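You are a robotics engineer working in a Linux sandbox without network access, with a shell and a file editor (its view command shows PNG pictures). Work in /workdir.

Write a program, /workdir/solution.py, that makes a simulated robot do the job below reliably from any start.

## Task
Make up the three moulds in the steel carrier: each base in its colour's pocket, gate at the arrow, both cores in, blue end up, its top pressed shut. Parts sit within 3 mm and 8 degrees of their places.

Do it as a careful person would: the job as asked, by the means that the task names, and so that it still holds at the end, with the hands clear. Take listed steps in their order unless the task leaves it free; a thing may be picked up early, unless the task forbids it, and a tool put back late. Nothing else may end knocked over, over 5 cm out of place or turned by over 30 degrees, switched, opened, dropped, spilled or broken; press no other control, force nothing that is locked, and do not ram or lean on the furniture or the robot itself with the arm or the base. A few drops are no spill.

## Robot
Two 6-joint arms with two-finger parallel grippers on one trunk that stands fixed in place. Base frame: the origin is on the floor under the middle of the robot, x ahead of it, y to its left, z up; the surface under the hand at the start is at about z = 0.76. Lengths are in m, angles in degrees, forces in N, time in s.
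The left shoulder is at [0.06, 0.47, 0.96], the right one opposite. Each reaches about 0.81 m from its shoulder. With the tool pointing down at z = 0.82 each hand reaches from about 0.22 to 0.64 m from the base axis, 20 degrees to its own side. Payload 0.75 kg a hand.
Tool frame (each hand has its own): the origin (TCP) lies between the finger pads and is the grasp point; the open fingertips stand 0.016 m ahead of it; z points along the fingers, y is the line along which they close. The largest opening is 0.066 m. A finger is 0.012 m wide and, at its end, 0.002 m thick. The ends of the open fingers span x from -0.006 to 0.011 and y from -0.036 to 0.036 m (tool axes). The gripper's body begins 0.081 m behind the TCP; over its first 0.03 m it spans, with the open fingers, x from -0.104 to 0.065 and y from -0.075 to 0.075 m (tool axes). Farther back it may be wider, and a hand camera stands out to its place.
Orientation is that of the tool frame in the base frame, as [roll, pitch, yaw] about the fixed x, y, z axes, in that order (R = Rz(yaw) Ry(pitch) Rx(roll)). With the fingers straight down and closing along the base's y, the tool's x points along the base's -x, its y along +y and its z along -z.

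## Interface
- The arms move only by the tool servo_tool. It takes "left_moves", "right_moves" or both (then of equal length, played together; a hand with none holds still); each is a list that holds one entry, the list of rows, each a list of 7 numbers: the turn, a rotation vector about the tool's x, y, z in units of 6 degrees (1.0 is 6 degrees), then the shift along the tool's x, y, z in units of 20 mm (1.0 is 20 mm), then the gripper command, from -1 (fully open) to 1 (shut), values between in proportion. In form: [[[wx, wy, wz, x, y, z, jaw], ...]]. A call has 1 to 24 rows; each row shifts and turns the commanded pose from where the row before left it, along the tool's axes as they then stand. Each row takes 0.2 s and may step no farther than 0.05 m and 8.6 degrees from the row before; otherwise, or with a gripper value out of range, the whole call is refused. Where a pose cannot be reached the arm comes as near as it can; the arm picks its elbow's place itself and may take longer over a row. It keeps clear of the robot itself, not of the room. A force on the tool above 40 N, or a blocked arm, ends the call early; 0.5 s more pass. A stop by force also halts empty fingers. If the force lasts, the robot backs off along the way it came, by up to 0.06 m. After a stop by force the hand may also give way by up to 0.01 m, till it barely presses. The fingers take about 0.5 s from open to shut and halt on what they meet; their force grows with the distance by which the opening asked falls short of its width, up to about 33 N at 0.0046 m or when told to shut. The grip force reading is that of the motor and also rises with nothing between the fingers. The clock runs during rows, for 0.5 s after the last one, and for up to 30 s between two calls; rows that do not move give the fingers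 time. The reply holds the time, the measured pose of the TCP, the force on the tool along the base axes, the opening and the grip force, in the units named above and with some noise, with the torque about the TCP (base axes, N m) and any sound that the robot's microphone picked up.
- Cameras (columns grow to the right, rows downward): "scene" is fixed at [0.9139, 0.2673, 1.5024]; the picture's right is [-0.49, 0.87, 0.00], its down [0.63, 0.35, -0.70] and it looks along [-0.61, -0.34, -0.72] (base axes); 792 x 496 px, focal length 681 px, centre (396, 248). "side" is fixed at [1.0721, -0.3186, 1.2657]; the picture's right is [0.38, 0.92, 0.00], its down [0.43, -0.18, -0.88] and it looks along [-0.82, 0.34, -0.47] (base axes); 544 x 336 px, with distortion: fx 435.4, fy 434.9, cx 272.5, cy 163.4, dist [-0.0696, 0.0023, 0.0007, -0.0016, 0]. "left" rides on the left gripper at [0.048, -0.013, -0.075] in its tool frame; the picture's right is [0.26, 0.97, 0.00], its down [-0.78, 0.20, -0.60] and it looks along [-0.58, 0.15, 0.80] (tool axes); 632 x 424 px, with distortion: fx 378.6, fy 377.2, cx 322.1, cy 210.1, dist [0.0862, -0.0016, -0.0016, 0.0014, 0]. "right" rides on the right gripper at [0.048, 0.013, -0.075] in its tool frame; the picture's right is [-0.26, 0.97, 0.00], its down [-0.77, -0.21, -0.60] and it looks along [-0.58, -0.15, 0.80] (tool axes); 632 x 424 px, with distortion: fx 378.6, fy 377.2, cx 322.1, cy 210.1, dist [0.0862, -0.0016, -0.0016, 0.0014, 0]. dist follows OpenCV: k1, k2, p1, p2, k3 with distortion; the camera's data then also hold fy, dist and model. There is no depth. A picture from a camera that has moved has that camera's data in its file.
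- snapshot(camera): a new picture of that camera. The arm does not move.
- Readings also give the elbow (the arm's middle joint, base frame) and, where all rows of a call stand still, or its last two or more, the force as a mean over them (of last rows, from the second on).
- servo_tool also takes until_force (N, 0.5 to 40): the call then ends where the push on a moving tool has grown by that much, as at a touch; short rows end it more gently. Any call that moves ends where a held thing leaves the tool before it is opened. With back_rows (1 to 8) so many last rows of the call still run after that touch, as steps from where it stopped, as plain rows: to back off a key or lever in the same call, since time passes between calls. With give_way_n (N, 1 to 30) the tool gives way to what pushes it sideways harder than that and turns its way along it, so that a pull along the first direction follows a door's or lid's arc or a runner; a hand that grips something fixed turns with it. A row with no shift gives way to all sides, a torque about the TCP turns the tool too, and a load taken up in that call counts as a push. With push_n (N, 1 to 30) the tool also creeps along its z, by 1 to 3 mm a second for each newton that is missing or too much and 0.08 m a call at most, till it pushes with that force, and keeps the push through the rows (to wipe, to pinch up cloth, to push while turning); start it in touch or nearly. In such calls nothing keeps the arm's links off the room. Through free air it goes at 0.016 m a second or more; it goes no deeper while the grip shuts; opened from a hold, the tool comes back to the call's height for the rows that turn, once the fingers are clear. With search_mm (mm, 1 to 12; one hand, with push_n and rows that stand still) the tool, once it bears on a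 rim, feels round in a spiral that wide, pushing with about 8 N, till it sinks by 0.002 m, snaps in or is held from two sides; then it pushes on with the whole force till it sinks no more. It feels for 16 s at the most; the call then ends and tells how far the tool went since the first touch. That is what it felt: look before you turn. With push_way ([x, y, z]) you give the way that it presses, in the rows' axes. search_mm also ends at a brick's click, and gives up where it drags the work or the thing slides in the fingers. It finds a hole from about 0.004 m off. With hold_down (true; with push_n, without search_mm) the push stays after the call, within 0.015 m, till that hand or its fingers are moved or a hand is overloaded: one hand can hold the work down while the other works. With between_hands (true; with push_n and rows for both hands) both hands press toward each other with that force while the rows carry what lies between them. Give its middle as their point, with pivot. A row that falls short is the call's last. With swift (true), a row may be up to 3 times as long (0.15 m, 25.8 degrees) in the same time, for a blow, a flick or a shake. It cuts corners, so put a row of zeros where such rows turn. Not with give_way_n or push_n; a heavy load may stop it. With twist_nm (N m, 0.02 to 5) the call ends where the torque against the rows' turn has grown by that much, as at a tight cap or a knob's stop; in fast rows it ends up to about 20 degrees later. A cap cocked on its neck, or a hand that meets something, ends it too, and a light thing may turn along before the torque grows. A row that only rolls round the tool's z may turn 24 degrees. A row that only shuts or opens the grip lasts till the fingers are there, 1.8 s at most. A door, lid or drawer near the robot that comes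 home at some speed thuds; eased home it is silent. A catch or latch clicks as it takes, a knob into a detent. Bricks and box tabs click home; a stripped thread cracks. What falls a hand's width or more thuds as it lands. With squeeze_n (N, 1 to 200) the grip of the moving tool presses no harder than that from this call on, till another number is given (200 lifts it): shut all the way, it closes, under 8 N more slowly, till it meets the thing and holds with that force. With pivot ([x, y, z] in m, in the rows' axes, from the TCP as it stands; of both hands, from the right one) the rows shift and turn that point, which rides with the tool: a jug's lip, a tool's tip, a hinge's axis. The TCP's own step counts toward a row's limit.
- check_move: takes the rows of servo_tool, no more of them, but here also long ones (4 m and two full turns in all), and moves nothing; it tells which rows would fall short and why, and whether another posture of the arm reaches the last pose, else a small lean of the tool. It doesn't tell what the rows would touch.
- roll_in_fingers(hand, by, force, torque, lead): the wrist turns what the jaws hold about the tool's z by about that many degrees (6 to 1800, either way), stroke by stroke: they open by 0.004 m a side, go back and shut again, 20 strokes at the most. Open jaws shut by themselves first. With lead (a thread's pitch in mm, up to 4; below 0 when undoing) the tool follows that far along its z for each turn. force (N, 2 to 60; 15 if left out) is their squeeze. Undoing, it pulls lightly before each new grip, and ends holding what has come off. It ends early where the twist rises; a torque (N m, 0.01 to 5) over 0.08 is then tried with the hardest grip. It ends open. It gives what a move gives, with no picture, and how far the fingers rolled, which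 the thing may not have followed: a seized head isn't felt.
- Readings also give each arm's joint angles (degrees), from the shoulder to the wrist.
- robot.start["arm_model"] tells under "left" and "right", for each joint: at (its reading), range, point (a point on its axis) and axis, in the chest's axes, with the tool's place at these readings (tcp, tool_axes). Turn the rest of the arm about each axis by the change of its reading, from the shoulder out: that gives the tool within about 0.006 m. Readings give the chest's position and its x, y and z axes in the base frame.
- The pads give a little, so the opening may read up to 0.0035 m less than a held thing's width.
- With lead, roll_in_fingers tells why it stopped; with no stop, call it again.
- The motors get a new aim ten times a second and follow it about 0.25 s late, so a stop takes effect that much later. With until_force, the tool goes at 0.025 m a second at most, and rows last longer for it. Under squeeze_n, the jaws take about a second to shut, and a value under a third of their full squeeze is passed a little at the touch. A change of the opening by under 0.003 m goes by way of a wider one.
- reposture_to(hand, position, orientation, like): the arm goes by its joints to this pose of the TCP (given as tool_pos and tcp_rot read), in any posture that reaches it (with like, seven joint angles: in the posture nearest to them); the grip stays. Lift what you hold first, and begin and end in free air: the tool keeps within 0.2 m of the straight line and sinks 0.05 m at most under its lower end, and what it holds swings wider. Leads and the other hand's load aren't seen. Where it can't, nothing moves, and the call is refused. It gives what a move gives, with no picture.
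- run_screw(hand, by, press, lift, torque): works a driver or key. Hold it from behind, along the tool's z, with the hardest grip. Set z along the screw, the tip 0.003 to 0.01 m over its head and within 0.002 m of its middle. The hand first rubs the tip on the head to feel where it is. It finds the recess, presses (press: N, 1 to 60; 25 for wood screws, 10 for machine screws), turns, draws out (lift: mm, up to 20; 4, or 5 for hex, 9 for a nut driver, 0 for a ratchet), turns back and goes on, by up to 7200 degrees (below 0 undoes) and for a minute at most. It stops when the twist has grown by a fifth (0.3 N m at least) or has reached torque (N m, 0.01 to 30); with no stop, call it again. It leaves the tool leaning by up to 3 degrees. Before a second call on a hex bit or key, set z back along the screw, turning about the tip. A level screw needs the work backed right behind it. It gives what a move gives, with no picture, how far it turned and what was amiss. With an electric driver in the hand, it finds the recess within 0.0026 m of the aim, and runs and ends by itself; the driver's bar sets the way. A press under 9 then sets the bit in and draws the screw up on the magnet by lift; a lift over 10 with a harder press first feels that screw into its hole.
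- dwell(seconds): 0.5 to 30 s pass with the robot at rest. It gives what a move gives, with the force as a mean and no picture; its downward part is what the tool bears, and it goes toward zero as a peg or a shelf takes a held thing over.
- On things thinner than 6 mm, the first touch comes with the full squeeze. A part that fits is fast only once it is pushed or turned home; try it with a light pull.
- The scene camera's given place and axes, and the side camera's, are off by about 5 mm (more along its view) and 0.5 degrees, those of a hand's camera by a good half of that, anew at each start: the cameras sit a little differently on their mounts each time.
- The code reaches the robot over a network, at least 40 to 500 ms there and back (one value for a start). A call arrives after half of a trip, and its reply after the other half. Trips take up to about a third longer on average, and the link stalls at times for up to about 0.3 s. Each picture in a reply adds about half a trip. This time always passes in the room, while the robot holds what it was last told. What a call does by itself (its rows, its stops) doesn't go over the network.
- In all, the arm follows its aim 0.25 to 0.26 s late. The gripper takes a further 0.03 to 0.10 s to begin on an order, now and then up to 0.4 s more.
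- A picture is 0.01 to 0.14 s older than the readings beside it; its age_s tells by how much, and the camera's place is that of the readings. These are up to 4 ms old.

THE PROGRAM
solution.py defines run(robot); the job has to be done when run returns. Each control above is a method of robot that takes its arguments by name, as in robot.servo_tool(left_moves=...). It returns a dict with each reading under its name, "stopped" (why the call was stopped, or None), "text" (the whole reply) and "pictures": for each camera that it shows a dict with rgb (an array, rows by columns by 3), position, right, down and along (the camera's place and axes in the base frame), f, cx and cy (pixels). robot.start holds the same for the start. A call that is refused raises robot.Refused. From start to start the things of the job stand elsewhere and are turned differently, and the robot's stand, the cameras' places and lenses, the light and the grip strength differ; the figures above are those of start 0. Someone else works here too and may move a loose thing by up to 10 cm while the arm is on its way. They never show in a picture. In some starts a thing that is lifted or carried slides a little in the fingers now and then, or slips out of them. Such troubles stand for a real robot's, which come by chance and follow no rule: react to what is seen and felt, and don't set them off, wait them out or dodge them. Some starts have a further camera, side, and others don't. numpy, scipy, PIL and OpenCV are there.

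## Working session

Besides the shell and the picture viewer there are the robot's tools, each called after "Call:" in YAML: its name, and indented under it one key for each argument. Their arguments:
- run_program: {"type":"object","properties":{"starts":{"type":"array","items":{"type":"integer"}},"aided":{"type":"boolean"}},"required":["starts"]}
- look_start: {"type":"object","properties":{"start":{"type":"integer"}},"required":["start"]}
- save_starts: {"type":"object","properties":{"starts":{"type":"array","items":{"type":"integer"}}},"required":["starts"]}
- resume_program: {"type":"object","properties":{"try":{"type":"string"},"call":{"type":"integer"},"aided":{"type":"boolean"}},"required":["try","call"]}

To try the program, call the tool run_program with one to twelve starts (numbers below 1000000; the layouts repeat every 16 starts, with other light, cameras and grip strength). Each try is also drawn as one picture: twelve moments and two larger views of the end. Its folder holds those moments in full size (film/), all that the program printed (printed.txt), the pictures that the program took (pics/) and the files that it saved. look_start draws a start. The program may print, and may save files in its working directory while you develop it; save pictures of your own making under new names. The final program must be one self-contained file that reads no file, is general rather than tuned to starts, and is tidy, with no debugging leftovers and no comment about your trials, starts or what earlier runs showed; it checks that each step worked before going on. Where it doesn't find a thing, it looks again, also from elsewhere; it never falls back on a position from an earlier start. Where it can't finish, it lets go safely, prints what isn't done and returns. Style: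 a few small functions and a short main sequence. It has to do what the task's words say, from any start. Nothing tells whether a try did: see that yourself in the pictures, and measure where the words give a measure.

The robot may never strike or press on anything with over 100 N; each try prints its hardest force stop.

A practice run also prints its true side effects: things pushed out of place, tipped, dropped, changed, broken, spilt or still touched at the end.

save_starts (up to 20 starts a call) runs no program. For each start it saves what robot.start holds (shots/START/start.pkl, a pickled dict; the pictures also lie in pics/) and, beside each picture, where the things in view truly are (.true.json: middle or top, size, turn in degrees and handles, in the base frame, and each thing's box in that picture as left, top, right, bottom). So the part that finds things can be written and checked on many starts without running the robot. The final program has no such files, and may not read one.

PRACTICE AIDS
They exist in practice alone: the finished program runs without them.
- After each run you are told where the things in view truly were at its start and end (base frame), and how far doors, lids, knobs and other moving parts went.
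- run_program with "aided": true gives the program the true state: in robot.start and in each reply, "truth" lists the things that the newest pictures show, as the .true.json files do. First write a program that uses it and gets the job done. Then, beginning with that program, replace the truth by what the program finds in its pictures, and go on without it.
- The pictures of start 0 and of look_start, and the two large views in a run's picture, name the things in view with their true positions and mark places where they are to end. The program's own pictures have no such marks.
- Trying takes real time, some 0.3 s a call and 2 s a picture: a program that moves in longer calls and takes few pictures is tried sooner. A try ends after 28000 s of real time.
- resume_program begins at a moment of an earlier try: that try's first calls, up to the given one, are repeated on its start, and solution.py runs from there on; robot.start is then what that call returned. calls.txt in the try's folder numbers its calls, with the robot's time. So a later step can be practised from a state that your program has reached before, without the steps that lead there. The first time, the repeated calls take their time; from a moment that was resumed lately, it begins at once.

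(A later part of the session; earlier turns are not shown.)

Call:
run_program:
  starts: [64,68,70,72,57,59,44,49,29,62,74,55]
  aided: true

```text
start 64: the program ran to its end; ended at 1182 s after 846 calls; force stops 0; side effects: none; picture: runs/015_start64/film.png
truly, at the start (base frame, m): steel mould carrier middle [0.496, 0.126, 0.767], turned -89.0 degrees; pink mould base middle [0.379, 0.142, 0.774], turned 63.0 degrees; broad blue-tipped core middle [0.526, -0.075, 0.781], turned -90.0 degrees; narrow blue-tipped core middle [0.486, -0.075, 0.781], turned -90.0 degrees; brown mould base middle [0.386, 0.068, 0.774], turned -90.0 degrees; broad blue-tipped core middle [0.569, -0.142, 0.776], turned 137.0 degrees; narrow blue-tipped core middle [0.486, -0.115, 0.781], turned -90.0 degrees; purple mould base middle [0.389, 0.263, 0.774], turned -100.0 degrees; broad blue-tipped core middle [0.535, -0.303, 0.776], turned -128.0 degrees; narrow blue-tipped core middle [0.44, -0.047, 0.776], turned -11.0 degrees; pink mould top middle [0.459, -0.266, 0.77], turned -105.0 degrees; brown mould top middle [0.374, -0.028, 0.77], turned 20.0 degrees; purple mould top middle [0.382, -0.122, 0.77], turned -94.0 degrees; core stand middle [0.506, -0.115, 0.767], turned -90.0 degrees; bench scale tare button middle [0.634, -0.225, 0.779], slid to -0.0 (shut 0.0, open 0.002); rubber stamp middle [0.64, -0.34, 0.796], turned -84.0 degrees
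truly, at the end (base frame, m): steel mould carrier middle [0.496, 0.126, 0.767], turned -89.0 degrees; pink mould base middle [0.49, 0.2, 0.78], turned -89.0 degrees; broad blue-tipped core middle [0.496, 0.2, 0.79], turned -89.0 degrees; narrow blue-tipped core middle [0.478, 0.052, 0.79], turned 91.0 degrees; brown mould base middle [0.492, 0.126, 0.78], turned -89.0 degrees; broad blue-tipped core middle [0.499, 0.052, 0.79], turned -89.0 degrees; narrow blue-tipped core middle [0.475, 0.2, 0.79], turned 91.0 degrees; purple mould base middle [0.493, 0.052, 0.78], turned -89.0 degrees; broad blue-tipped core middle [0.497, 0.126, 0.79], turned -89.0 degrees; narrow blue-tipped core middle [0.477, 0.125, 0.79], turned -89.0 degrees; pink mould top middle [0.49, 0.2, 0.803], turned -89.0 degrees; brown mould top middle [0.492, 0.126, 0.802], turned -89.0 degrees; purple mould top middle [0.493, 0.052, 0.802], turned -88.0 degrees; emergency stop middle [0.605, 0.463, 1.057], slid to 0.0 (shut 0.0, open 0.007); core stand middle [0.505, -0.116, 0.767], turned -90.0 degrees; rubber stamp middle [0.64, -0.34, 0.796], turned -84.0 degrees
truly, parts that move: bench scale tare button slides from 0 (shut) to 2 (open) mm: -0 at the start, -0 to -0 on the way, -0 at the end; emergency stop slides from 0 (shut) to 7 (open) mm: 0 at the start, 0 to 0 on the way, 0 at the end
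All three moulds are made up.
seated 12 cpu 115

start 68: the program ran to its end; ended at 889 s after 660 calls; force stops 0; side effects: none; picture: runs/015_start68/film.png
truly, at the start (base frame, m): steel mould carrier middle [0.455, 0.178, 0.767], turned -92.0 degrees; pink mould base middle [0.313, 0.22, 0.774], turned -86.0 degrees; broad blue-tipped core middle [0.476, -0.025, 0.781], turned -90.0 degrees; narrow blue-tipped core middle [0.49, 0.031, 0.776], turned -95.0 degrees; brown mould base middle [0.317, 0.113, 0.774], turned -10.0 degrees; broad blue-tipped core middle [0.519, -0.061, 0.776], turned -11.0 degrees; narrow blue-tipped core middle [0.436, -0.065, 0.781], turned -90.0 degrees; purple mould base middle [0.398, 0.367, 0.774], turned -94.0 degrees; broad blue-tipped core middle [0.442, -0.178, 0.776], turned 45.0 degrees; narrow blue-tipped core middle [0.373, -0.072, 0.776], turned -70.0 degrees; pink mould top middle [0.352, -0.176, 0.77], turned 42.0 degrees; brown mould top middle [0.328, 0.018, 0.77], turned -95.0 degrees; purple mould top middle [0.315, -0.086, 0.77], turned -96.0 degrees; core stand middle [0.456, -0.065, 0.767], turned -90.0 degrees; talc tin lid middle [0.595, 0.25, 0.778], turned -90.0 degrees; talc tin middle [0.595, 0.25, 0.771], turned -90.0 degrees
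truly, at the end (base frame, m): steel mould carrier middle [0.455, 0.178, 0.767], turned -92.0 degrees; pink mould base middle [0.453, 0.252, 0.78], turned -92.0 degrees; broad blue-tipped core middle [0.458, 0.251, 0.79], turned 88.0 degrees; narrow blue-tipped core middle [0.434, 0.105, 0.79], turned -92.0 degrees; brown mould base middle [0.451, 0.178, 0.78], turned -92.0 degrees; broad blue-tipped core middle [0.454, 0.104, 0.79], turned -92.0 degrees; narrow blue-tipped core middle [0.438, 0.252, 0.79], turned -92.0 degrees; purple mould base middle [0.448, 0.104, 0.78], turned -92.0 degrees; broad blue-tipped core middle [0.457, 0.178, 0.79], turned -92.0 degrees; narrow blue-tipped core middle [0.436, 0.178, 0.79], turned -92.0 degrees; pink mould top middle [0.453, 0.252, 0.802], turned -92.0 degrees; brown mould top middle [0.451, 0.178, 0.802], turned -92.0 degrees; purple mould top middle [0.448, 0.104, 0.802], turned -92.0 degrees; rubber stamp middle [0.59, -0.29, 0.796], turned -84.0 degrees; talc tin lid middle [0.595, 0.25, 0.778], turned -90.0 degrees; talc tin middle [0.595, 0.25, 0.771], turned -90.0 degrees
truly, parts that move: bench scale tare button slides from 0 (shut) to 2 (open) mm: -0 at the start, -0 to -0 on the way, -0 at the end
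All three moulds are made up.
seated 12 cpu 81

start 70: the program ran to its end; ended at 1058 s after 721 calls; force stops 0; side effects: none; picture: runs/015_start70/film.png
truly, at the start (base frame, m): steel mould carrier middle [0.45, 0.081, 0.767], turned -85.0 degrees; pink mould base middle [0.335, 0.168, 0.774], turned -95.0 degrees; broad blue-tipped core middle [0.476, -0.075, 0.781], turned -90.0 degrees; narrow blue-tipped core middle [0.396, -0.08, 0.776], turned 153.0 degrees; brown mould base middle [0.325, 0.072, 0.774], turned -94.0 degrees; broad blue-tipped core middle [0.513, -0.126, 0.776], turned 27.0 degrees; narrow blue-tipped core middle [0.436, -0.115, 0.781], turned -90.0 degrees; purple mould base middle [0.431, 0.307, 0.774], turned -73.0 degrees; broad blue-tipped core middle [0.489, -0.239, 0.776], turned -118.0 degrees; narrow blue-tipped core middle [0.38, -0.179, 0.776], turned 54.0 degrees; pink mould top middle [0.351, -0.261, 0.77], turned -88.0 degrees; brown mould top middle [0.323, -0.012, 0.77], turned -76.0 degrees; purple mould top middle [0.313, -0.096, 0.77], turned -92.0 degrees; core stand middle [0.456, -0.115, 0.767], turned -90.0 degrees; bench scale tare button middle [0.584, -0.225, 0.779], slid to -0.0 (shut 0.0, open 0.002); wax ring middle [0.591, 0.04, 0.767], turned -104.0 degrees
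truly, at the end (base frame, m): steel mould carrier middle [0.449, 0.081, 0.767], turned -84.0 degrees; pink mould base middle [0.437, 0.155, 0.78], turned -84.0 degrees; broad blue-tipped core middle [0.457, 0.008, 0.79], turned -84.0 degrees; narrow blue-tipped core middle [0.43, 0.079, 0.79], turned 96.0 degrees; brown mould base middle [0.444, 0.081, 0.78], turned -84.0 degrees; broad blue-tipped core middle [0.45, 0.082, 0.79], turned -85.0 degrees; narrow blue-tipped core middle [0.422, 0.153, 0.79], turned 96.0 degrees; purple mould base middle [0.451, 0.007, 0.78], turned -84.0 degrees; broad blue-tipped core middle [0.444, 0.156, 0.79], turned -85.0 degrees; narrow blue-tipped core middle [0.437, 0.006, 0.79], turned -84.0 degrees; pink mould top middle [0.437, 0.155, 0.802], turned -85.0 degrees; brown mould top middle [0.444, 0.081, 0.802], turned -85.0 degrees; purple mould top middle [0.451, 0.007, 0.802], turned -84.0 degrees; power switch middle [0.545, 0.472, 0.964], turned to 90.0 degrees (shut 0.0, open 90.0); emergency stop middle [0.555, 0.463, 1.057], slid to 0.0 (shut 0.0, open 0.007); core stand middle [0.456, -0.115, 0.767], turned -90.0 degrees
truly, parts that move: bench scale tare button slides from 0 (shut) to 2 (open) mm: -0 at the start, -0 to -0 on the way, -0 at the end; power switch turns from 0 (shut) to 90 (open) degrees: 90 at the start, 90 to 90 on the way, 90 at the end; emergency stop slides from 0 (shut) to 7 (open) mm: 0 at the start, 0 to 0 on the way, 0 at the end
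All three moulds are made up.
seated 12 cpu 82

start 72: the program ran to its end; ended at 992 s after 823 calls; force stops 0; side effects: none; picture: runs/015_start72/film.png
truly, at the start (base frame, m): steel mould carrier middle [0.451, 0.136, 0.767], turned -89.0 degrees; pink mould base middle [0.326, 0.21, 0.774], turned 167.0 degrees; broad blue-tipped core middle [0.476, -0.025, 0.781], turned -90.0 degrees; narrow blue-tipped core middle [0.436, -0.025, 0.781], turned -90.0 degrees; brown mould base middle [0.325, 0.119, 0.774], turned 72.0 degrees; broad blue-tipped core middle [0.514, -0.015, 0.776], turned 125.0 degrees; narrow blue-tipped core middle [0.436, -0.065, 0.781], turned -90.0 degrees; purple mould base middle [0.303, 0.349, 0.774], turned -90.0 degrees; broad blue-tipped core middle [0.514, -0.148, 0.776], turned 57.0 degrees; narrow blue-tipped core middle [0.31, -0.106, 0.776], turned -49.0 degrees; pink mould top middle [0.43, -0.233, 0.77], turned -15.0 degrees; brown mould top middle [0.326, 0.034, 0.77], turned -78.0 degrees; purple mould top middle [0.333, -0.049, 0.77], turned -94.0 degrees; core stand middle [0.456, -0.065, 0.767], turned -90.0 degrees; bench scale tare button middle [0.584, -0.175, 0.779], slid to -0.0 (shut 0.0, open 0.002); wax ring middle [0.591, 0.09, 0.767], turned -104.0 degrees
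truly, at the end (base frame, m): steel mould carrier middle [0.451, 0.136, 0.767], turned -89.0 degrees; pink mould base middle [0.445, 0.21, 0.78], turned -89.0 degrees; broad blue-tipped core middle [0.455, 0.063, 0.79], turned -89.0 degrees; narrow blue-tipped core middle [0.433, 0.136, 0.79], turned -89.0 degrees; brown mould base middle [0.447, 0.136, 0.78], turned -89.0 degrees; broad blue-tipped core middle [0.454, 0.136, 0.79], turned -89.0 degrees; narrow blue-tipped core middle [0.433, 0.062, 0.79], turned -88.0 degrees; purple mould base middle [0.449, 0.063, 0.78], turned -89.0 degrees; broad blue-tipped core middle [0.452, 0.21, 0.79], turned 91.0 degrees; narrow blue-tipped core middle [0.43, 0.209, 0.79], turned 91.0 degrees; pink mould top middle [0.445, 0.21, 0.802], turned -89.0 degrees; brown mould top middle [0.447, 0.136, 0.802], turned -89.0 degrees; purple mould top middle [0.449, 0.063, 0.802], turned -88.0 degrees; rubber stamp middle [0.59, -0.29, 0.796], turned -84.0 degrees; talc tin lid middle [0.595, 0.25, 0.778], turned -90.0 degrees; core stand middle [0.454, -0.066, 0.767], turned -90.0 degrees
truly, parts that move: bench scale tare button slides from 0 (shut) to 2 (open) mm: -0 at the start, -0 to -0 on the way, -0 at the end; power switch turns from 0 (shut) to 90 (open) degrees: 90 at the start, 90 to 90 on the way, 90 at the end
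All three moulds are made up.
seated 12 cpu 90

start 57: the program ran to its end; ended at 1339 s after 704 calls; force stops 0; side effects: none; picture: runs/015_start57/film.png
truly, at the start (base frame, m): steel mould carrier middle [0.458, 0.16, 0.767], turned -83.0 degrees; pink mould base middle [0.309, 0.207, 0.774], turned -6.0 degrees; broad blue-tipped core middle [0.516, 0.001, 0.776], turned -131.0 degrees; narrow blue-tipped core middle [0.388, -0.076, 0.776], turned -59.0 degrees; brown mould base middle [0.326, 0.102, 0.774], turned -34.0 degrees; broad blue-tipped core middle [0.508, -0.058, 0.776], turned -122.0 degrees; narrow blue-tipped core middle [0.436, -0.065, 0.781], turned -90.0 degrees; purple mould base middle [0.345, 0.378, 0.774], turned -24.0 degrees; broad blue-tipped core middle [0.533, -0.098, 0.769], turned 86.0 degrees; narrow blue-tipped core middle [0.39, -0.108, 0.776], turned 73.0 degrees; pink mould top middle [0.404, -0.195, 0.77], turned -95.0 degrees; brown mould top middle [0.344, 0.006, 0.77], turned -90.0 degrees; purple mould top middle [0.326, -0.098, 0.77], turned 167.0 degrees; core stand middle [0.456, -0.065, 0.767], turned -90.0 degrees; bench scale tare button middle [0.584, -0.175, 0.779], slid to -0.0 (shut 0.0, open 0.002); rubber stamp middle [0.59, -0.29, 0.796], turned -84.0 degrees
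truly, at the end (base frame, m): steel mould carrier middle [0.459, 0.16, 0.767], turned -83.0 degrees; pink mould base middle [0.446, 0.233, 0.78], turned -83.0 degrees; broad blue-tipped core middle [0.471, 0.088, 0.79], turned -83.0 degrees; narrow blue-tipped core middle [0.432, 0.231, 0.79], turned 97.0 degrees; brown mould base middle [0.455, 0.161, 0.78], turned -83.0 degrees; broad blue-tipped core middle [0.452, 0.234, 0.79], turned -83.0 degrees; narrow blue-tipped core middle [0.441, 0.159, 0.79], turned -82.0 degrees; purple mould base middle [0.465, 0.087, 0.78], turned -83.0 degrees; broad blue-tipped core middle [0.462, 0.162, 0.79], turned -83.0 degrees; narrow blue-tipped core middle [0.45, 0.086, 0.79], turned 97.0 degrees; pink mould top middle [0.446, 0.233, 0.802], turned -83.0 degrees; brown mould top middle [0.455, 0.161, 0.802], turned -85.0 degrees; purple mould top middle [0.465, 0.087, 0.802], turned -83.0 degrees; rubber stamp middle [0.59, -0.29, 0.796], turned -84.0 degrees; talc tin lid middle [0.595, 0.25, 0.778], turned -90.0 degrees; core stand middle [0.456, -0.065, 0.767], turned -90.0 degrees
truly, parts that move: bench scale tare button slides from 0 (shut) to 2 (open) mm: -0 at the start, -0 to -0 on the way, -0 at the end; power switch turns from 0 (shut) to 90 (open) degrees: 90 at the start, 90 to 90 on the way, 90 at the end
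All three moulds are made up.
seated 12 cpu 138

start 59: the program ran to its end; ended at 1114 s after 607 calls; force stops 0; side effects: none; picture: runs/015_start59/film.png
truly, at the start (base frame, m): steel mould carrier middle [0.411, 0.083, 0.767], turned -92.0 degrees; pink mould base middle [0.311, 0.181, 0.774], turned -1.0 degrees; broad blue-tipped core middle [0.469, -0.093, 0.776], turned -104.0 degrees; narrow blue-tipped core middle [0.386, -0.075, 0.781], turned -90.0 degrees; brown mould base middle [0.275, 0.057, 0.774], turned -92.0 degrees; broad blue-tipped core middle [0.426, -0.115, 0.781], turned -90.0 degrees; narrow blue-tipped core middle [0.386, -0.115, 0.781], turned -90.0 degrees; purple mould base middle [0.322, 0.282, 0.774], turned -64.0 degrees; broad blue-tipped core middle [0.47, -0.221, 0.776], turned 145.0 degrees; narrow blue-tipped core middle [0.419, -0.191, 0.766], turned 161.0 degrees; pink mould top middle [0.29, -0.202, 0.77], turned 145.0 degrees; brown mould top middle [0.287, -0.014, 0.77], turned -76.0 degrees; purple mould top middle [0.288, -0.107, 0.77], turned -106.0 degrees; core stand middle [0.406, -0.115, 0.767], turned -90.0 degrees; bench scale tare button middle [0.534, -0.225, 0.779], slid to -0.0 (shut 0.0, open 0.002); rubber stamp middle [0.54, -0.34, 0.796], turned -84.0 degrees
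truly, at the end (base frame, m): steel mould carrier middle [0.411, 0.083, 0.767], turned -92.0 degrees; pink mould base middle [0.41, 0.156, 0.78], turned -92.0 degrees; broad blue-tipped core middle [0.416, 0.156, 0.79], turned -92.0 degrees; narrow blue-tipped core middle [0.395, 0.157, 0.79], turned 88.0 degrees; brown mould base middle [0.406, 0.083, 0.78], turned -92.0 degrees; broad blue-tipped core middle [0.409, 0.009, 0.79], turned -92.0 degrees; narrow blue-tipped core middle [0.388, 0.01, 0.79], turned -93.0 degrees; purple mould base middle [0.403, 0.01, 0.78], turned -92.0 degrees; broad blue-tipped core middle [0.412, 0.083, 0.79], turned -92.0 degrees; narrow blue-tipped core middle [0.392, 0.083, 0.79], turned -92.0 degrees; pink mould top middle [0.41, 0.156, 0.802], turned -92.0 degrees; brown mould top middle [0.406, 0.083, 0.802], turned -93.0 degrees; purple mould top middle [0.403, 0.01, 0.802], turned -92.0 degrees; power switch middle [0.495, 0.472, 0.964], turned to 90.0 degrees (shut 0.0, open 90.0); emergency stop middle [0.505, 0.463, 1.057], slid to 0.0 (shut 0.0, open 0.007); rubber stamp middle [0.54, -0.34, 0.796], turned -84.0 degrees
truly, parts that move: bench scale tare button slides from 0 (shut) to 2 (open) mm: -0 at the start, -0 to -0 on the way, -0 at the end; power switch turns from 0 (shut) to 90 (open) degrees: 90 at the start, 90 to 90 on the way, 90 at the end; emergency stop slides from 0 (shut) to 7 (open) mm: 0 at the start, 0 to 0 on the way, 0 at the end
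All three moulds are made up.
seated 12 cpu 109

start 44: the program ran to its end; ended at 854 s after 572 calls; force stops 0; side effects: none; picture: runs/015_start44/film.png
truly, at the start (base frame, m): steel mould carrier middle [0.448, 0.18, 0.767], turned -93.0 degrees; pink mould base middle [0.329, 0.196, 0.774], turned -83.0 degrees; broad blue-tipped core middle [0.476, -0.025, 0.781], turned -90.0 degrees; narrow blue-tipped core middle [0.406, -0.019, 0.776], turned 46.0 degrees; brown mould base middle [0.321, 0.11, 0.774], turned 158.0 degrees; broad blue-tipped core middle [0.403, 0.032, 0.776], turned -84.0 degrees; narrow blue-tipped core middle [0.436, -0.065, 0.781], turned -90.0 degrees; purple mould base middle [0.341, 0.276, 0.774], turned -77.0 degrees; broad blue-tipped core middle [0.476, -0.105, 0.781], turned -90.0 degrees; narrow blue-tipped core middle [0.329, -0.031, 0.776], turned -114.0 degrees; pink mould top middle [0.352, -0.267, 0.77], turned 89.0 degrees; brown mould top middle [0.317, 0.018, 0.77], turned -92.0 degrees; purple mould top middle [0.326, -0.102, 0.77], turned -103.0 degrees; core stand middle [0.456, -0.065, 0.767], turned -90.0 degrees; wax ring middle [0.596, 0.131, 0.767], turned -82.0 degrees; wax ring middle [0.591, 0.09, 0.767], turned -104.0 degrees
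truly, at the end (base frame, m): steel mould carrier middle [0.448, 0.18, 0.767], turned -93.0 degrees; pink mould base middle [0.447, 0.255, 0.78], turned -93.0 degrees; broad blue-tipped core middle [0.447, 0.106, 0.79], turned 87.0 degrees; narrow blue-tipped core middle [0.43, 0.182, 0.79], turned 86.0 degrees; brown mould base middle [0.444, 0.181, 0.78], turned -93.0 degrees; broad blue-tipped core middle [0.453, 0.254, 0.79], turned 87.0 degrees; narrow blue-tipped core middle [0.426, 0.107, 0.79], turned -93.0 degrees; purple mould base middle [0.441, 0.106, 0.78], turned -93.0 degrees; broad blue-tipped core middle [0.45, 0.18, 0.79], turned 87.0 degrees; narrow blue-tipped core middle [0.432, 0.255, 0.79], turned 87.0 degrees; pink mould top middle [0.447, 0.255, 0.802], turned -94.0 degrees; brown mould top middle [0.444, 0.181, 0.802], turned -94.0 degrees; purple mould top middle [0.441, 0.106, 0.802], turned -94.0 degrees; rubber stamp middle [0.59, -0.29, 0.796], turned -84.0 degrees; core stand middle [0.455, -0.065, 0.767], turned -91.0 degrees; talc tin lid middle [0.595, 0.25, 0.778], turned -90.0 degrees
truly, parts that move: bench scale tare button slides from 0 (shut) to 2 (open) mm: -0 at the start, -0 to -0 on the way, -0 at the end
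All three moulds are made up.
seated 12 cpu 66

start 49: the program ran to its end; ended at 1112 s after 679 calls; force stops 0; side effects: none; picture: runs/015_start49/film.png
truly, at the start (base frame, m): steel mould carrier middle [0.443, 0.195, 0.767], turned -89.0 degrees; pink mould base middle [0.332, 0.181, 0.774], turned -90.0 degrees; broad blue-tipped core middle [0.505, 0.026, 0.776], turned -139.0 degrees; narrow blue-tipped core middle [0.294, -0.037, 0.776], turned 83.0 degrees; brown mould base middle [0.324, 0.11, 0.774], turned -94.0 degrees; broad blue-tipped core middle [0.476, -0.065, 0.781], turned -90.0 degrees; narrow blue-tipped core middle [0.436, -0.065, 0.781], turned -90.0 degrees; purple mould base middle [0.442, 0.365, 0.774], turned 55.0 degrees; broad blue-tipped core middle [0.519, -0.171, 0.776], turned 24.0 degrees; narrow blue-tipped core middle [0.457, -0.185, 0.776], turned 120.0 degrees; pink mould top middle [0.391, -0.195, 0.77], turned 117.0 degrees; brown mould top middle [0.318, 0.041, 0.77], turned 80.0 degrees; purple mould top middle [0.428, 0.043, 0.77], turned -90.0 degrees; core stand middle [0.456, -0.065, 0.767], turned -90.0 degrees; bench scale tare button middle [0.584, -0.175, 0.779], slid to -0.0 (shut 0.0, open 0.002); rubber stamp middle [0.59, -0.29, 0.796], turned -84.0 degrees
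truly, at the end (base frame, m): steel mould carrier middle [0.443, 0.195, 0.767], turned -89.0 degrees; pink mould base middle [0.437, 0.27, 0.78], turned -89.0 degrees; broad blue-tipped core middle [0.446, 0.122, 0.79], turned -89.0 degrees; narrow blue-tipped core middle [0.424, 0.195, 0.79], turned -89.0 degrees; brown mould base middle [0.438, 0.196, 0.78], turned -89.0 degrees; broad blue-tipped core middle [0.444, 0.196, 0.79], turned 91.0 degrees; narrow blue-tipped core middle [0.422, 0.27, 0.79], turned 91.0 degrees; purple mould base middle [0.44, 0.122, 0.78], turned -89.0 degrees; broad blue-tipped core middle [0.443, 0.27, 0.79], turned 91.0 degrees; narrow blue-tipped core middle [0.425, 0.122, 0.79], turned -89.0 degrees; pink mould top middle [0.437, 0.27, 0.802], turned -89.0 degrees; brown mould top middle [0.438, 0.196, 0.803], turned -89.0 degrees; purple mould top middle [0.44, 0.122, 0.802], turned -88.0 degrees; power switch middle [0.545, 0.522, 0.964], turned to 90.0 degrees (shut 0.0, open 90.0); emergency stop middle [0.555, 0.513, 1.057], slid to 0.0 (shut 0.0, open 0.007); rubber stamp middle [0.59, -0.29, 0.796], turned -84.0 degrees
truly, parts that move: bench scale tare button slides from 0 (shut) to 2 (open) mm: -0 at the start, -0 to -0 on the way, -0 at the end; power switch turns from 0 (shut) to 90 (open) degrees: 90 at the start, 90 to 90 on the way, 90 at the end; emergency stop slides from 0 (shut) to 7 (open) mm: 0 at the start, 0 to 0 on the way, 0 at the end
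All three moulds are made up.
seated 12 cpu 88

start 29: the program ran to its end; ended at 1142 s after 752 calls; force stops 0; side effects: none; picture: runs/015_start29/film.png
truly, at the start (base frame, m): steel mould carrier middle [0.399, 0.126, 0.767], turned -93.0 degrees; pink mould base middle [0.279, 0.189, 0.774], turned -89.0 degrees; broad blue-tipped core middle [0.426, -0.075, 0.781], turned -90.0 degrees; narrow blue-tipped core middle [0.386, -0.075, 0.781], turned -90.0 degrees; brown mould base middle [0.284, 0.052, 0.774], turned -76.0 degrees; broad blue-tipped core middle [0.47, -0.059, 0.776], turned -98.0 degrees; narrow blue-tipped core middle [0.359, -0.02, 0.776], turned -134.0 degrees; purple mould base middle [0.319, 0.362, 0.774], turned -108.0 degrees; broad blue-tipped core middle [0.472, -0.116, 0.776], turned -74.0 degrees; narrow blue-tipped core middle [0.315, -0.157, 0.776], turned 96.0 degrees; pink mould top middle [0.299, -0.25, 0.77], turned -102.0 degrees; brown mould top middle [0.275, -0.042, 0.77], turned -85.0 degrees; purple mould top middle [0.318, -0.107, 0.77], turned -91.0 degrees; core stand middle [0.406, -0.115, 0.767], turned -90.0 degrees; bench scale tare button middle [0.534, -0.225, 0.779], slid to -0.0 (shut 0.0, open 0.002); talc tin lid middle [0.545, 0.2, 0.778], turned -90.0 degrees
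truly, at the end (base frame, m): steel mould carrier middle [0.398, 0.126, 0.767], turned -93.0 degrees; pink mould base middle [0.398, 0.201, 0.78], turned -93.0 degrees; broad blue-tipped core middle [0.404, 0.2, 0.79], turned 87.0 degrees; narrow blue-tipped core middle [0.375, 0.054, 0.79], turned -93.0 degrees; brown mould base middle [0.393, 0.127, 0.78], turned -93.0 degrees; broad blue-tipped core middle [0.395, 0.052, 0.79], turned 87.0 degrees; narrow blue-tipped core middle [0.379, 0.128, 0.79], turned -93.0 degrees; purple mould base middle [0.389, 0.053, 0.78], turned -93.0 degrees; broad blue-tipped core middle [0.399, 0.126, 0.79], turned 87.0 degrees; narrow blue-tipped core middle [0.383, 0.202, 0.79], turned -93.0 degrees; pink mould top middle [0.398, 0.201, 0.803], turned -93.0 degrees; brown mould top middle [0.393, 0.127, 0.802], turned -93.0 degrees; purple mould top middle [0.389, 0.053, 0.802], turned -93.0 degrees; power switch middle [0.495, 0.472, 0.964], turned to 90.0 degrees (shut 0.0, open 90.0); emergency stop middle [0.505, 0.463, 1.057], slid to 0.0 (shut 0.0, open 0.007); zero key middle [0.543, 0.513, 0.963], slid to -0.0 (shut 0.0, open 0.002)
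truly, parts that move: bench scale tare button slides from 0 (shut) to 2 (open) mm: -0 at the start, -0 to -0 on the way, -0 at the end; power switch turns from 0 (shut) to 90 (open) degrees: 90 at the start, 90 to 90 on the way, 90 at the end; emergency stop slides from 0 (shut) to 7 (open) mm: 0 at the start, 0 to 0 on the way, 0 at the end; zero key slides from 0 (shut) to 2 (open) mm: -0 at the start, -0 to -0 on the way, -0 at the end
All three moulds are made up.
seated 12 cpu 81

start 62: the program ran to its end; ended at 1240 s after 693 calls; force stops 0; side effects: none; picture: runs/015_start62/film.png
truly, at the start (base frame, m): steel mould carrier middle [0.458, 0.136, 0.767], turned -88.0 degrees; pink mould base middle [0.338, 0.19, 0.774], turned 11.0 degrees; broad blue-tipped core middle [0.466, -0.032, 0.781], turned -89.0 degrees; narrow blue-tipped core middle [0.426, -0.032, 0.781], turned -89.0 degrees; brown mould base middle [0.335, 0.095, 0.774], turned -99.0 degrees; broad blue-tipped core middle [0.514, -0.048, 0.776], turned -20.0 degrees; narrow blue-tipped core middle [0.426, -0.072, 0.781], turned -89.0 degrees; purple mould base middle [0.458, 0.357, 0.774], turned -73.0 degrees; broad blue-tipped core middle [0.511, -0.194, 0.776], turned -149.0 degrees; narrow blue-tipped core middle [0.474, -0.172, 0.776], turned -108.0 degrees; pink mould top middle [0.423, -0.227, 0.77], turned -84.0 degrees; brown mould top middle [0.356, 0.023, 0.77], turned -84.0 degrees; purple mould top middle [0.357, -0.102, 0.77], turned 4.0 degrees; core stand middle [0.446, -0.072, 0.767], turned -89.0 degrees; bench scale tare button middle [0.584, -0.175, 0.779], slid to -0.0 (shut 0.0, open 0.002); rubber stamp middle [0.59, -0.29, 0.796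], turned -84.0 degrees
truly, at the end (base frame, m): steel mould carrier middle [0.458, 0.136, 0.767], turned -88.0 degrees; pink mould base middle [0.452, 0.211, 0.78], turned -89.0 degrees; broad blue-tipped core middle [0.46, 0.137, 0.79], turned -88.0 degrees; narrow blue-tipped core middle [0.437, 0.21, 0.79], turned 91.0 degrees; brown mould base middle [0.453, 0.137, 0.78], turned -88.0 degrees; broad blue-tipped core middle [0.461, 0.062, 0.79], turned 91.0 degrees; narrow blue-tipped core middle [0.441, 0.062, 0.79], turned -89.0 degrees; purple mould base middle [0.456, 0.062, 0.78], turned -89.0 degrees; broad blue-tipped core middle [0.458, 0.21, 0.79], turned 91.0 degrees; narrow blue-tipped core middle [0.438, 0.137, 0.79], turned -88.0 degrees; pink mould top middle [0.452, 0.211, 0.802], turned -88.0 degrees; brown mould top middle [0.453, 0.137, 0.802], turned -88.0 degrees; purple mould top middle [0.456, 0.062, 0.802], turned -89.0 degrees; power switch middle [0.545, 0.522, 0.964], turned to 90.0 degrees (shut 0.0, open 90.0); emergency stop middle [0.555, 0.513, 1.057], slid to 0.0 (shut 0.0, open 0.007); rubber stamp middle [0.59, -0.29, 0.796], turned -84.0 degrees
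truly, parts that move: bench scale tare button slides from 0 (shut) to 2 (open) mm: -0 at the start, -0 to -0 on the way, -0 at the end; power switch turns from 0 (shut) to 90 (open) degrees: 90 at the start, 90 to 90 on the way, 90 at the end; emergency stop slides from 0 (shut) to 7 (open) mm: 0 at the start, 0 to 0 on the way, 0 at the end; top unit drawer slides from 0 (shut) to 370 (open) mm: -0 at the start, -0 to -0 on the way, -0 at the end
All three moulds are made up.
seated 12 cpu 153

start 74: the program ran to its end; ended at 978 s after 648 calls; force stops 0; side effects: none; picture: runs/015_start74/film.png
truly, at the start (base frame, m): steel mould carrier middle [0.391, 0.107, 0.767], turned -90.0 degrees; pink mould base middle [0.272, 0.204, 0.774], turned -77.0 degrees; broad blue-tipped core middle [0.452, -0.059, 0.781], turned -97.0 degrees; narrow blue-tipped core middle [0.412, -0.054, 0.781], turned -97.0 degrees; brown mould base middle [0.278, 0.066, 0.774], turned 77.0 degrees; broad blue-tipped core middle [0.447, -0.099, 0.781], turned -97.0 degrees; narrow blue-tipped core middle [0.407, -0.094, 0.781], turned -97.0 degrees; purple mould base middle [0.342, 0.283, 0.774], turned -96.0 degrees; broad blue-tipped core middle [0.461, -0.241, 0.776], turned -112.0 degrees; narrow blue-tipped core middle [0.319, -0.18, 0.776], turned 2.0 degrees; pink mould top middle [0.337, -0.256, 0.77], turned -27.0 degrees; brown mould top middle [0.275, -0.023, 0.77], turned -92.0 degrees; purple mould top middle [0.306, -0.105, 0.77], turned -106.0 degrees; bench scale tare button middle [0.534, -0.225, 0.779], slid to -0.0 (shut 0.0, open 0.002); rubber stamp middle [0.54, -0.34, 0.796], turned -84.0 degrees; core stand middle [0.427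, -0.096, 0.767], turned -97.0 degrees
truly, at the end (base frame, m): steel mould carrier middle [0.391, 0.107, 0.767], turned -90.0 degrees; pink mould base middle [0.387, 0.181, 0.78], turned -90.0 degrees; broad blue-tipped core middle [0.393, 0.18, 0.79], turned -90.0 degrees; narrow blue-tipped core middle [0.371, 0.034, 0.79], turned -90.0 degrees; brown mould base middle [0.386, 0.107, 0.78], turned -90.0 degrees; broad blue-tipped core middle [0.392, 0.034, 0.79], turned -90.0 degrees; narrow blue-tipped core middle [0.372, 0.181, 0.79], turned -90.0 degrees; purple mould base middle [0.386, 0.034, 0.78], turned -90.0 degrees; broad blue-tipped core middle [0.392, 0.107, 0.79], turned 90.0 degrees; narrow blue-tipped core middle [0.371, 0.107, 0.79], turned -90.0 degrees; pink mould top middle [0.387, 0.181, 0.802], turned -90.0 degrees; brown mould top middle [0.386, 0.107, 0.802], turned -90.0 degrees; purple mould top middle [0.386, 0.034, 0.802], turned -90.0 degrees; rubber stamp middle [0.54, -0.34, 0.796], turned -84.0 degrees; bench scale tare button middle [0.534, -0.225, 0.779], slid to -0.0 (shut 0.0, open 0.002); core stand middle [0.426, -0.098, 0.767], turned -96.0 degrees
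truly, parts that move: bench scale tare button slides from 0 (shut) to 2 (open) mm: -0 at the start, -0 to -0 on the way, -0 at the end; power switch turns from 0 (shut) to 90 (open) degrees: 90 at the start, 90 to 90 on the way, 90 at the end
All three moulds are made up.
seated 12 cpu 71

start 55: the program ran to its end; ended at 1094 s after 735 calls; force stops 0; side effects: none; picture: runs/015_start55/film.png
truly, at the start (base frame, m): steel mould carrier middle [0.442, 0.149, 0.767], turned -93.0 degrees; pink mould base middle [0.329, 0.234, 0.774], turned -106.0 degrees; broad blue-tipped core middle [0.46, 0.006, 0.776], turned 101.0 degrees; narrow blue-tipped core middle [0.436, -0.025, 0.781], turned -90.0 degrees; brown mould base middle [0.318, 0.109, 0.774], turned -97.0 degrees; broad blue-tipped core middle [0.52, -0.068, 0.776], turned -150.0 degrees; narrow blue-tipped core middle [0.436, -0.065, 0.781], turned -90.0 degrees; purple mould base middle [0.36, 0.328, 0.774], turned 74.0 degrees; broad blue-tipped core middle [0.497, -0.163, 0.776], turned -154.0 degrees; narrow blue-tipped core middle [0.321, -0.166, 0.776], turned 67.0 degrees; pink mould top middle [0.373, -0.237, 0.77], turned -178.0 degrees; brown mould top middle [0.331, 0.027, 0.77], turned -92.0 degrees; purple mould top middle [0.312, -0.09, 0.77], turned -89.0 degrees; core stand middle [0.456, -0.065, 0.767], turned -90.0 degrees; bench scale tare button middle [0.584, -0.175, 0.779], slid to -0.0 (shut 0.0, open 0.002); wax ring middle [0.596, 0.131, 0.767], turned -82.0 degrees
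truly, at the end (base frame, m): steel mould carrier middle [0.443, 0.148, 0.767], turned -93.0 degrees; pink mould base middle [0.442, 0.222, 0.78], turned -93.0 degrees; broad blue-tipped core middle [0.445, 0.148, 0.79], turned 88.0 degrees; narrow blue-tipped core middle [0.427, 0.222, 0.79], turned 88.0 degrees; brown mould base middle [0.438, 0.148, 0.78], turned -93.0 degrees; broad blue-tipped core middle [0.441, 0.075, 0.79], turned 87.0 degrees; narrow blue-tipped core middle [0.419, 0.075, 0.79], turned -93.0 degrees; purple mould base middle [0.434, 0.074, 0.78], turned -93.0 degrees; broad blue-tipped core middle [0.448, 0.222, 0.79], turned -93.0 degrees; narrow blue-tipped core middle [0.423, 0.149, 0.79], turned 87.0 degrees; pink mould top middle [0.442, 0.222, 0.802], turned -92.0 degrees; brown mould top middle [0.438, 0.148, 0.802], turned -92.0 degrees; purple mould top middle [0.434, 0.074, 0.802], turned -93.0 degrees; rubber stamp middle [0.59, -0.29, 0.796], turned -84.0 degrees; talc tin lid middle [0.595, 0.25, 0.778], turned -90.0 degrees; core stand middle [0.456, -0.064, 0.767], turned -90.0 degrees
truly, parts that move: bench scale tare button slides from 0 (shut) to 2 (open) mm: -0 at the start, -0 to -0 on the way, -0 at the end; power switch turns from 0 (shut) to 90 (open) degrees: 90 at the start, 90 to 90 on the way, 90 at the end
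All three moulds are made up.
seated 12 cpu 89
```

```bash
cd /workdir; cat dev/ins.py; python3 dev/ins.py 015; grep -H -E "STOP|TEXT|NOTE" runs/015*/log.txt | cut -c1-220; grep -H -A2 calib runs/015*/log.txt | grep calib | cut -c1-120
```

```text
import glob,re,sys
for f in sorted(glob.glob('/workdir/runs/'+sys.argv[1]+'*/log.txt')):
    cur=None;out=[];prev=''
    for l in open(f):
        if ' MOVE ' in l and 'NO MOVE' not in l:
            m=re.match(r'\s*(\d+) MOVE (\w+) (\S+) .*-> (\w+)',l); cur=m.group(3)[:2] if m.group(4)!='spot' else None
            out.append('|'+cur+m.group(2)[0] if cur else '.')
        if ' go ' in l: prev=l
        if cur and ' miss ' in l and 'contact' in prev:
            v=[float(x) for x in re.search(r'\[(.*?)\]',l).group(1).split()]
            out.append('%.0f'%v[5])
        for w,s in (('NOT PICKED','NP'),('NOT PLACED','NPL'),('LOST','LOST'),('STOP','STOP'),('NOTE','SD'),('Error','ERR'),('SEARCH','s')):
            if w in l: out.append(s)
    print(f.split('/')[-2][4:],' '.join(out).replace('-0','0').replace('s s s s','S4')[:420])
start29 |bal 1 |bal 0 |bal 1 |nal 1 |nar 15 8 0 |brl 13 -1 . |nal 0 . |brl 0 . |brl 0 |tol 1 |tor 0 . |tol LOST NP s s |tol 1 S4 s s
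start44 |bal 0 |bal 1 |bal 1 |brl 0 |nal 0 |nal 16 0 |nal 15 0 . |brl 1 . |brl 0 |tol 1 |tol 1 . |tol 1
start49 s |bal 0 |bal 0 |bal 5 6 1 |nal 0 |brl 0 |nal 14 14 -1 NPL s . |nal 15 -1 . |brl 17 1 . |brl 0 |tol 1 |tol 0 . |tol 0
start55 |bal STOP SD NPL s |bal 1 |bal 2 2 2 |bal 1 |nal -1 |brl 16 15 13 16 17 16 17 18 16 18 16 11 1 |nal 8 0 . |nal 0 . |brl 17 1 . |brl 16 1 |tol 1 |tol 1 . |tol 1
start57 s s |bal 1 |bal -1 |bal -1 |nal 0 |brl 1 |nal 0 . |nal 0 . |brl 0 . . NPL s |brl 17 1 |tol 1 |tol 0 . |tol 0
start59 |bal 0 |bal 1 |bal 0 |nar 1 |brr 1 |nal 14 13 13 12 10 -2 |brr 0 . |brl 0 . NPL s |nal 0 |tol 1 |tor 1 . |tol 10 0
start62 |bal 0 |bal 0 |bal 0 |nal NP |nal NP |nal NP |nal NP |nal NP |nal NP |nal NP |nal NP |nal NP |nal NP |nal NP |nal -1 |brl 1 |nal 0 . |nal 0 . |brl 1 . |brl 1 |tol 1 . |tol NP |tol 1 . |tol 0
start64 |bal 0 |bal 8 1 |bal 9 7 9 0 LOST s |nal 8 0 . |nal -1 . |nal -1 . |brl 0 . |brl 14 13 13 0 . |brl 0 |tol 0 . |tol 1 . |tol 0 NPL s
start68 |bal 0 |bal 0 |bal 8 0 |nal 0 |nal 17 17 17 1 |brl 14 -1 . |nal 0 . |brl 1 . |brl 3 0 |tol 1 |tol 1 . |tol 0
start70 |bal 0 |bal 0 |bal 0 |brr 16 0 |nar 8 7 1 |nal 0 . |brl 0 . |nal 0 . |brl 1 |tol 1 |tor 0 . |tol 0 s s s
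start72 s |bal 1 |bal 0 |bal STOP SD NPL s s |bal 6 6 7 6 0 |nal 3 3 3 |nal 14 13 13 14 14 13 16 15 15 14 15 15 15 14 13 4 |nar -1 |brl 1 . |brl 1 . |brl 16 17 13 0 |tol 0 |tol 0 . |tol -1
start74 |bal 0 |bal 1 |bal 1 |nar 0 |brr 0 . |brl 1 . |nal 1 . |brl 1 . |nal 0 |tol 0 |tor 0 . |tol 1
runs/015_start55/log.txt: 111    STOP stopped in row 5 (left hand): the held thing left the tool; the commanded pose is now the measured one
runs/015_start55/log.txt: 111   NOTE set_down instead
runs/015_start72/log.txt: 184    STOP stopped in row 9 (left hand): the held thing left the tool; the commanded pose is now the measured one
runs/015_start72/log.txt: 184   NOTE set_down instead
runs/015_start29/log.txt:  87 calib [17, 13] med [ 0.4  0.4  0.3  0.4  0.3  0.3] out 0
runs/015_start44/log.txt:  88 calib [21, 10] med [ 0.4  0.4  0.3  0.5  0.4  0.3] out 0
runs/015_start49/log.txt:  94 calib [19, 10] med [ 0.5  0.4  0.2  0.5  0.6  0.5] out 1
runs/015_start55/log.txt:  89 calib [20, 15] med [ 0.4  0.7  0.3  0.5  0.3  0.4] out 0
runs/015_start57/log.txt: 103 calib [16, 15] med [ 0.4  0.2  0.2  0.4  0.3  0.6] out 0
runs/015_start59/log.txt: 101 calib [16, 16] med [ 0.3  0.3  0.1  0.4  0.3  0.5] out 0
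runs/015_start62/log.txt:  98 calib [16, 13] med [ 0.5  0.3  0.2  0.3  0.3  0.4] out 0
runs/015_start64/log.txt:  83 calib [20, 21] med [ 0.3  0.6  0.3  0.4  0.3  0.6] out 0
runs/015_start68/log.txt:  84 calib [18, 14] med [ 0.3  0.3  0.2  0.4  0.3  0.5] out 0
runs/015_start70/log.txt:  89 calib [19, 15] med [ 0.3  0.3  0.1  0.3  0.2  0.4] out 0
runs/015_start72/log.txt:  83 calib [19, 16] med [ 0.4  0.4  0.2  0.4  0.2  0.5] out 0
runs/015_start74/log.txt:  89 calib [15, 14] med [ 0.3  0.3  0.2  0.3  0.2  0.3] out 0
```

View /workdir/runs/015_start64/film.png

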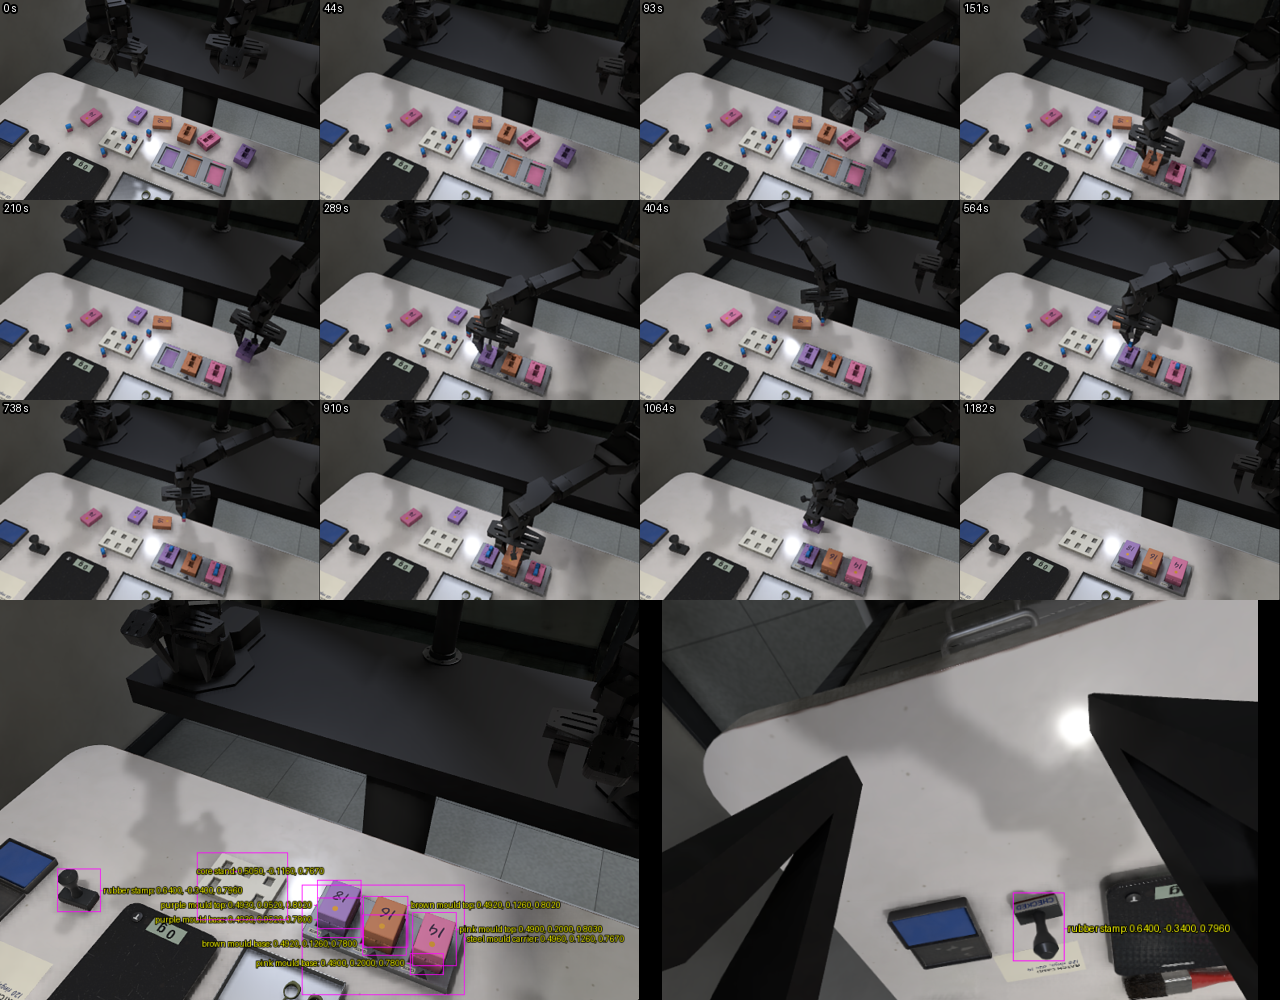

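```bash
cd /workdir; grep -E "MOVE|identify|PICKED|picked|look" runs/015_start62/log.txt | awk '$1>225 && $1<520' | cut -c1-190 | head -70
```

```text
 231   look 39 bapu 0.92[-0.8  0.6  0.4]
 231     identify base/pu [ 459.4  365.8   12. ] y-72 t1 s0.92 
 234   look 40 bapu 0.92[-0.5 -0.1 -0.4]
 242   picked
 244   look 41 
 249   look 42 cast 0.86[ 0.7 -0.4  0.1] babr 0.89[ 0.7 -0.4  0.1]
 251   look 43 cast 0.83[-0.2 -0.4  0. ]
 259   look 44 cast 0.91[-0.1 -0.1 -0.1]
 261   look 45 cast 0.88[ 0.2 -0.  -0.1]
 267   look 46 cast 0.88[-0.1  0.1  0.1]
 273   look 47 cast 0.92[-0.  0. -0.]
 281   look 48 
 286   look 49 cast 0.82[-0.2 -0.1  0.4] bapu 0.92[-0.1 -0.2  0.5]
 286 MOVE left narrow/bl [437.6 -34.8  19.8] y91 t0 s0.88 sunk -> pink [ 441.4  217.1] cost 1.94 tilt 15 15 w15 q [ -38.  -41.   71.    9.   70. -135.] cpu 6.9
 299   look 50 nabl 0.84[-1.8  8.8 -0.2]
 299     identify None 
 299   NOT PICKED
 299 MOVE left narrow/bl [437.6 -34.8  19.8] y91 t0 s0.28 sunk -> pink [ 441.4  217.1] cost 1.94 tilt 15 15 w15 q [ -38.  -41.   71.    9.   70. -135.] cpu 4.4
 306   look 51 nabl 0.82[-0.2  0.7  0.6]
 306     identify None 
 306   NOT PICKED
 306 MOVE left narrow/bl [437.6 -34.8  19.8] y91 t0 s0.21 sunk -> pink [ 441.4  217.1] cost 1.94 tilt 15 15 w15 q [ -38.  -41.   71.    9.   70. -135.] cpu 4.6
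 313   look 52 nabl 0.75[-0.2  0.2  0.1]
 313     identify None 
 313   NOT PICKED
 313 MOVE left narrow/bl [437.6 -34.8  19.8] y91 t0 s0.28 sunk -> pink [ 441.4  217.1] cost 1.94 tilt 15 15 w15 q [ -38.  -41.   71.    9.   70. -135.] cpu 4.5
 320   look 53 nabl 0.77[ 0.1  0.   0.2]
 320     identify None 
 320   NOT PICKED
 320 MOVE left narrow/bl [437.6 -34.8  19.8] y91 t0 s0.20 sunk -> pink [ 441.4  217.1] cost 1.94 tilt 15 15 w15 q [ -38.  -41.   71.    9.   70. -135.] cpu 5.2
 327   look 54 nabl 0.82[-0.   0.3  0.2]
 327     identify None 
 327   NOT PICKED
 327 MOVE left narrow/bl [437.6 -34.8  19.8] y91 t0 s0.19 sunk -> pink [ 441.4  217.1] cost 1.94 tilt 15 15 w15 q [ -38.  -41.   71.    9.   70. -135.] cpu 5.0
 335   look 55 nabl 0.80[ 0.3 -0.3 -0. ]
 335     identify None 
 335   NOT PICKED
 335 MOVE left narrow/bl [437.6 -34.8  19.8] y91 t0 s0.22 sunk -> pink [ 441.4  217.1] cost 1.94 tilt 15 15 w15 q [ -38.  -41.   71.    9.   70. -135.] cpu 5.8
 343   look 56 nabl 0.75[-0.2  0.2 -0. ]
 343     identify None 
 343   NOT PICKED
 343 MOVE left narrow/bl [437.6 -34.8  19.8] y91 t0 s0.15 sunk -> pink [ 441.4  217.1] cost 1.94 tilt 15 15 w15 q [ -38.  -41.   71.    9.   70. -135.] cpu 5.6
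 351   look 57 nabl 0.82[-0.  -0.   0.1]
 351     identify None 
 351   NOT PICKED
 351 MOVE left narrow/bl [437.6 -34.8  19.8] y91 t0 s0.19 sunk -> pink [ 441.4  217.1] cost 1.94 tilt 15 15 w15 q [ -38.  -41.   71.    9.   70. -135.] cpu 6.1
 360   look 58 nabl 0.80[-0.1  0.2 -0.2]
 360     identify None 
 360   NOT PICKED
 360 MOVE left narrow/bl [437.6 -34.8  19.8] y91 t0 s0.29 sunk -> pink [ 441.4  217.1] cost 1.94 tilt 15 15 w15 q [ -38.  -41.   71.    9.   70. -135.] cpu 4.9
 367   look 59 nabl 0.82[-0.  -0.3 -0.1]
 367     identify None 
 367   NOT PICKED
 367 MOVE left narrow/bl [437.6 -34.8  19.8] y91 t0 s0.22 sunk -> pink [ 441.4  217.1] cost 1.94 tilt 15 15 w15 q [ -38.  -41.   71.    9.   70. -135.] cpu 4.8
 374   look 60 nabl 0.82[ 0.   0.   0.2]
 374     identify narrow/bl [433.7 -24.9  21.2] y92 t0 s0.79 sunk 
 374   NOT PICKED
 374 MOVE left narrow/bl [433.7 -24.9  21.2] y92 t0 s0.79 sunk -> pink [ 441.4  217.1] cost 1.51 tilt 15 15 w15 q [ -38.  -41.   71.    9.   70. -135.] cpu 5.2
 382   look 61 brbl 0.91[-2.5 11.1  0.6] nabl 0.84[ 0.1 -0.2 -0. ] nabl 0.85[ 0.  -0.1  0.4]
 382     identify narrow/bl [433.8 -24.9  21.7] y92 t0 s0.83 sunk 
 385   look 62 brbl 0.89[-0.8  1.   1.6] nabl 0.86[ 0.   0.3  0.6] nabl 0.86[-0.   0.2  0.4]
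 391   picked
 393   look 63 brbl 0.88[ 0.1  0.1  0.1]
 405   look 64 cast 0.89[ 0.5  0.6  0.1] bapi 0.91[ 0.6  0.6  0.3]
 412   look 65 cast 0.81[-0.2  0.1 -0.2] bapi 0.83[-0.3  0.  -0.3]
 419   look 66 cast 0.84[ 0.1  0.  -0.1] bapi 0.84[ 0.2 -0.  -0.2]
 426   look 67 cast 0.85[-0.  -0.1  0. ] bapi 0.82[-0.  -0.1  0. ]
 432   look 68 cast 0.81[-0.1  0.1 -0. ] bapi 0.81[-0.1  0.  -0. ]
 442   look 69 cast 0.61[-0.1 -0.2 -0.3] bapi 0.61[-0.2 -0.3 -0.4]
 447   look 70 cast 0.90[ 0.2  0.1  0.2] bapi 0.87[ 0.3  0.   0.4] nabl 0.95[ 0.3 -0.   0.4]
```

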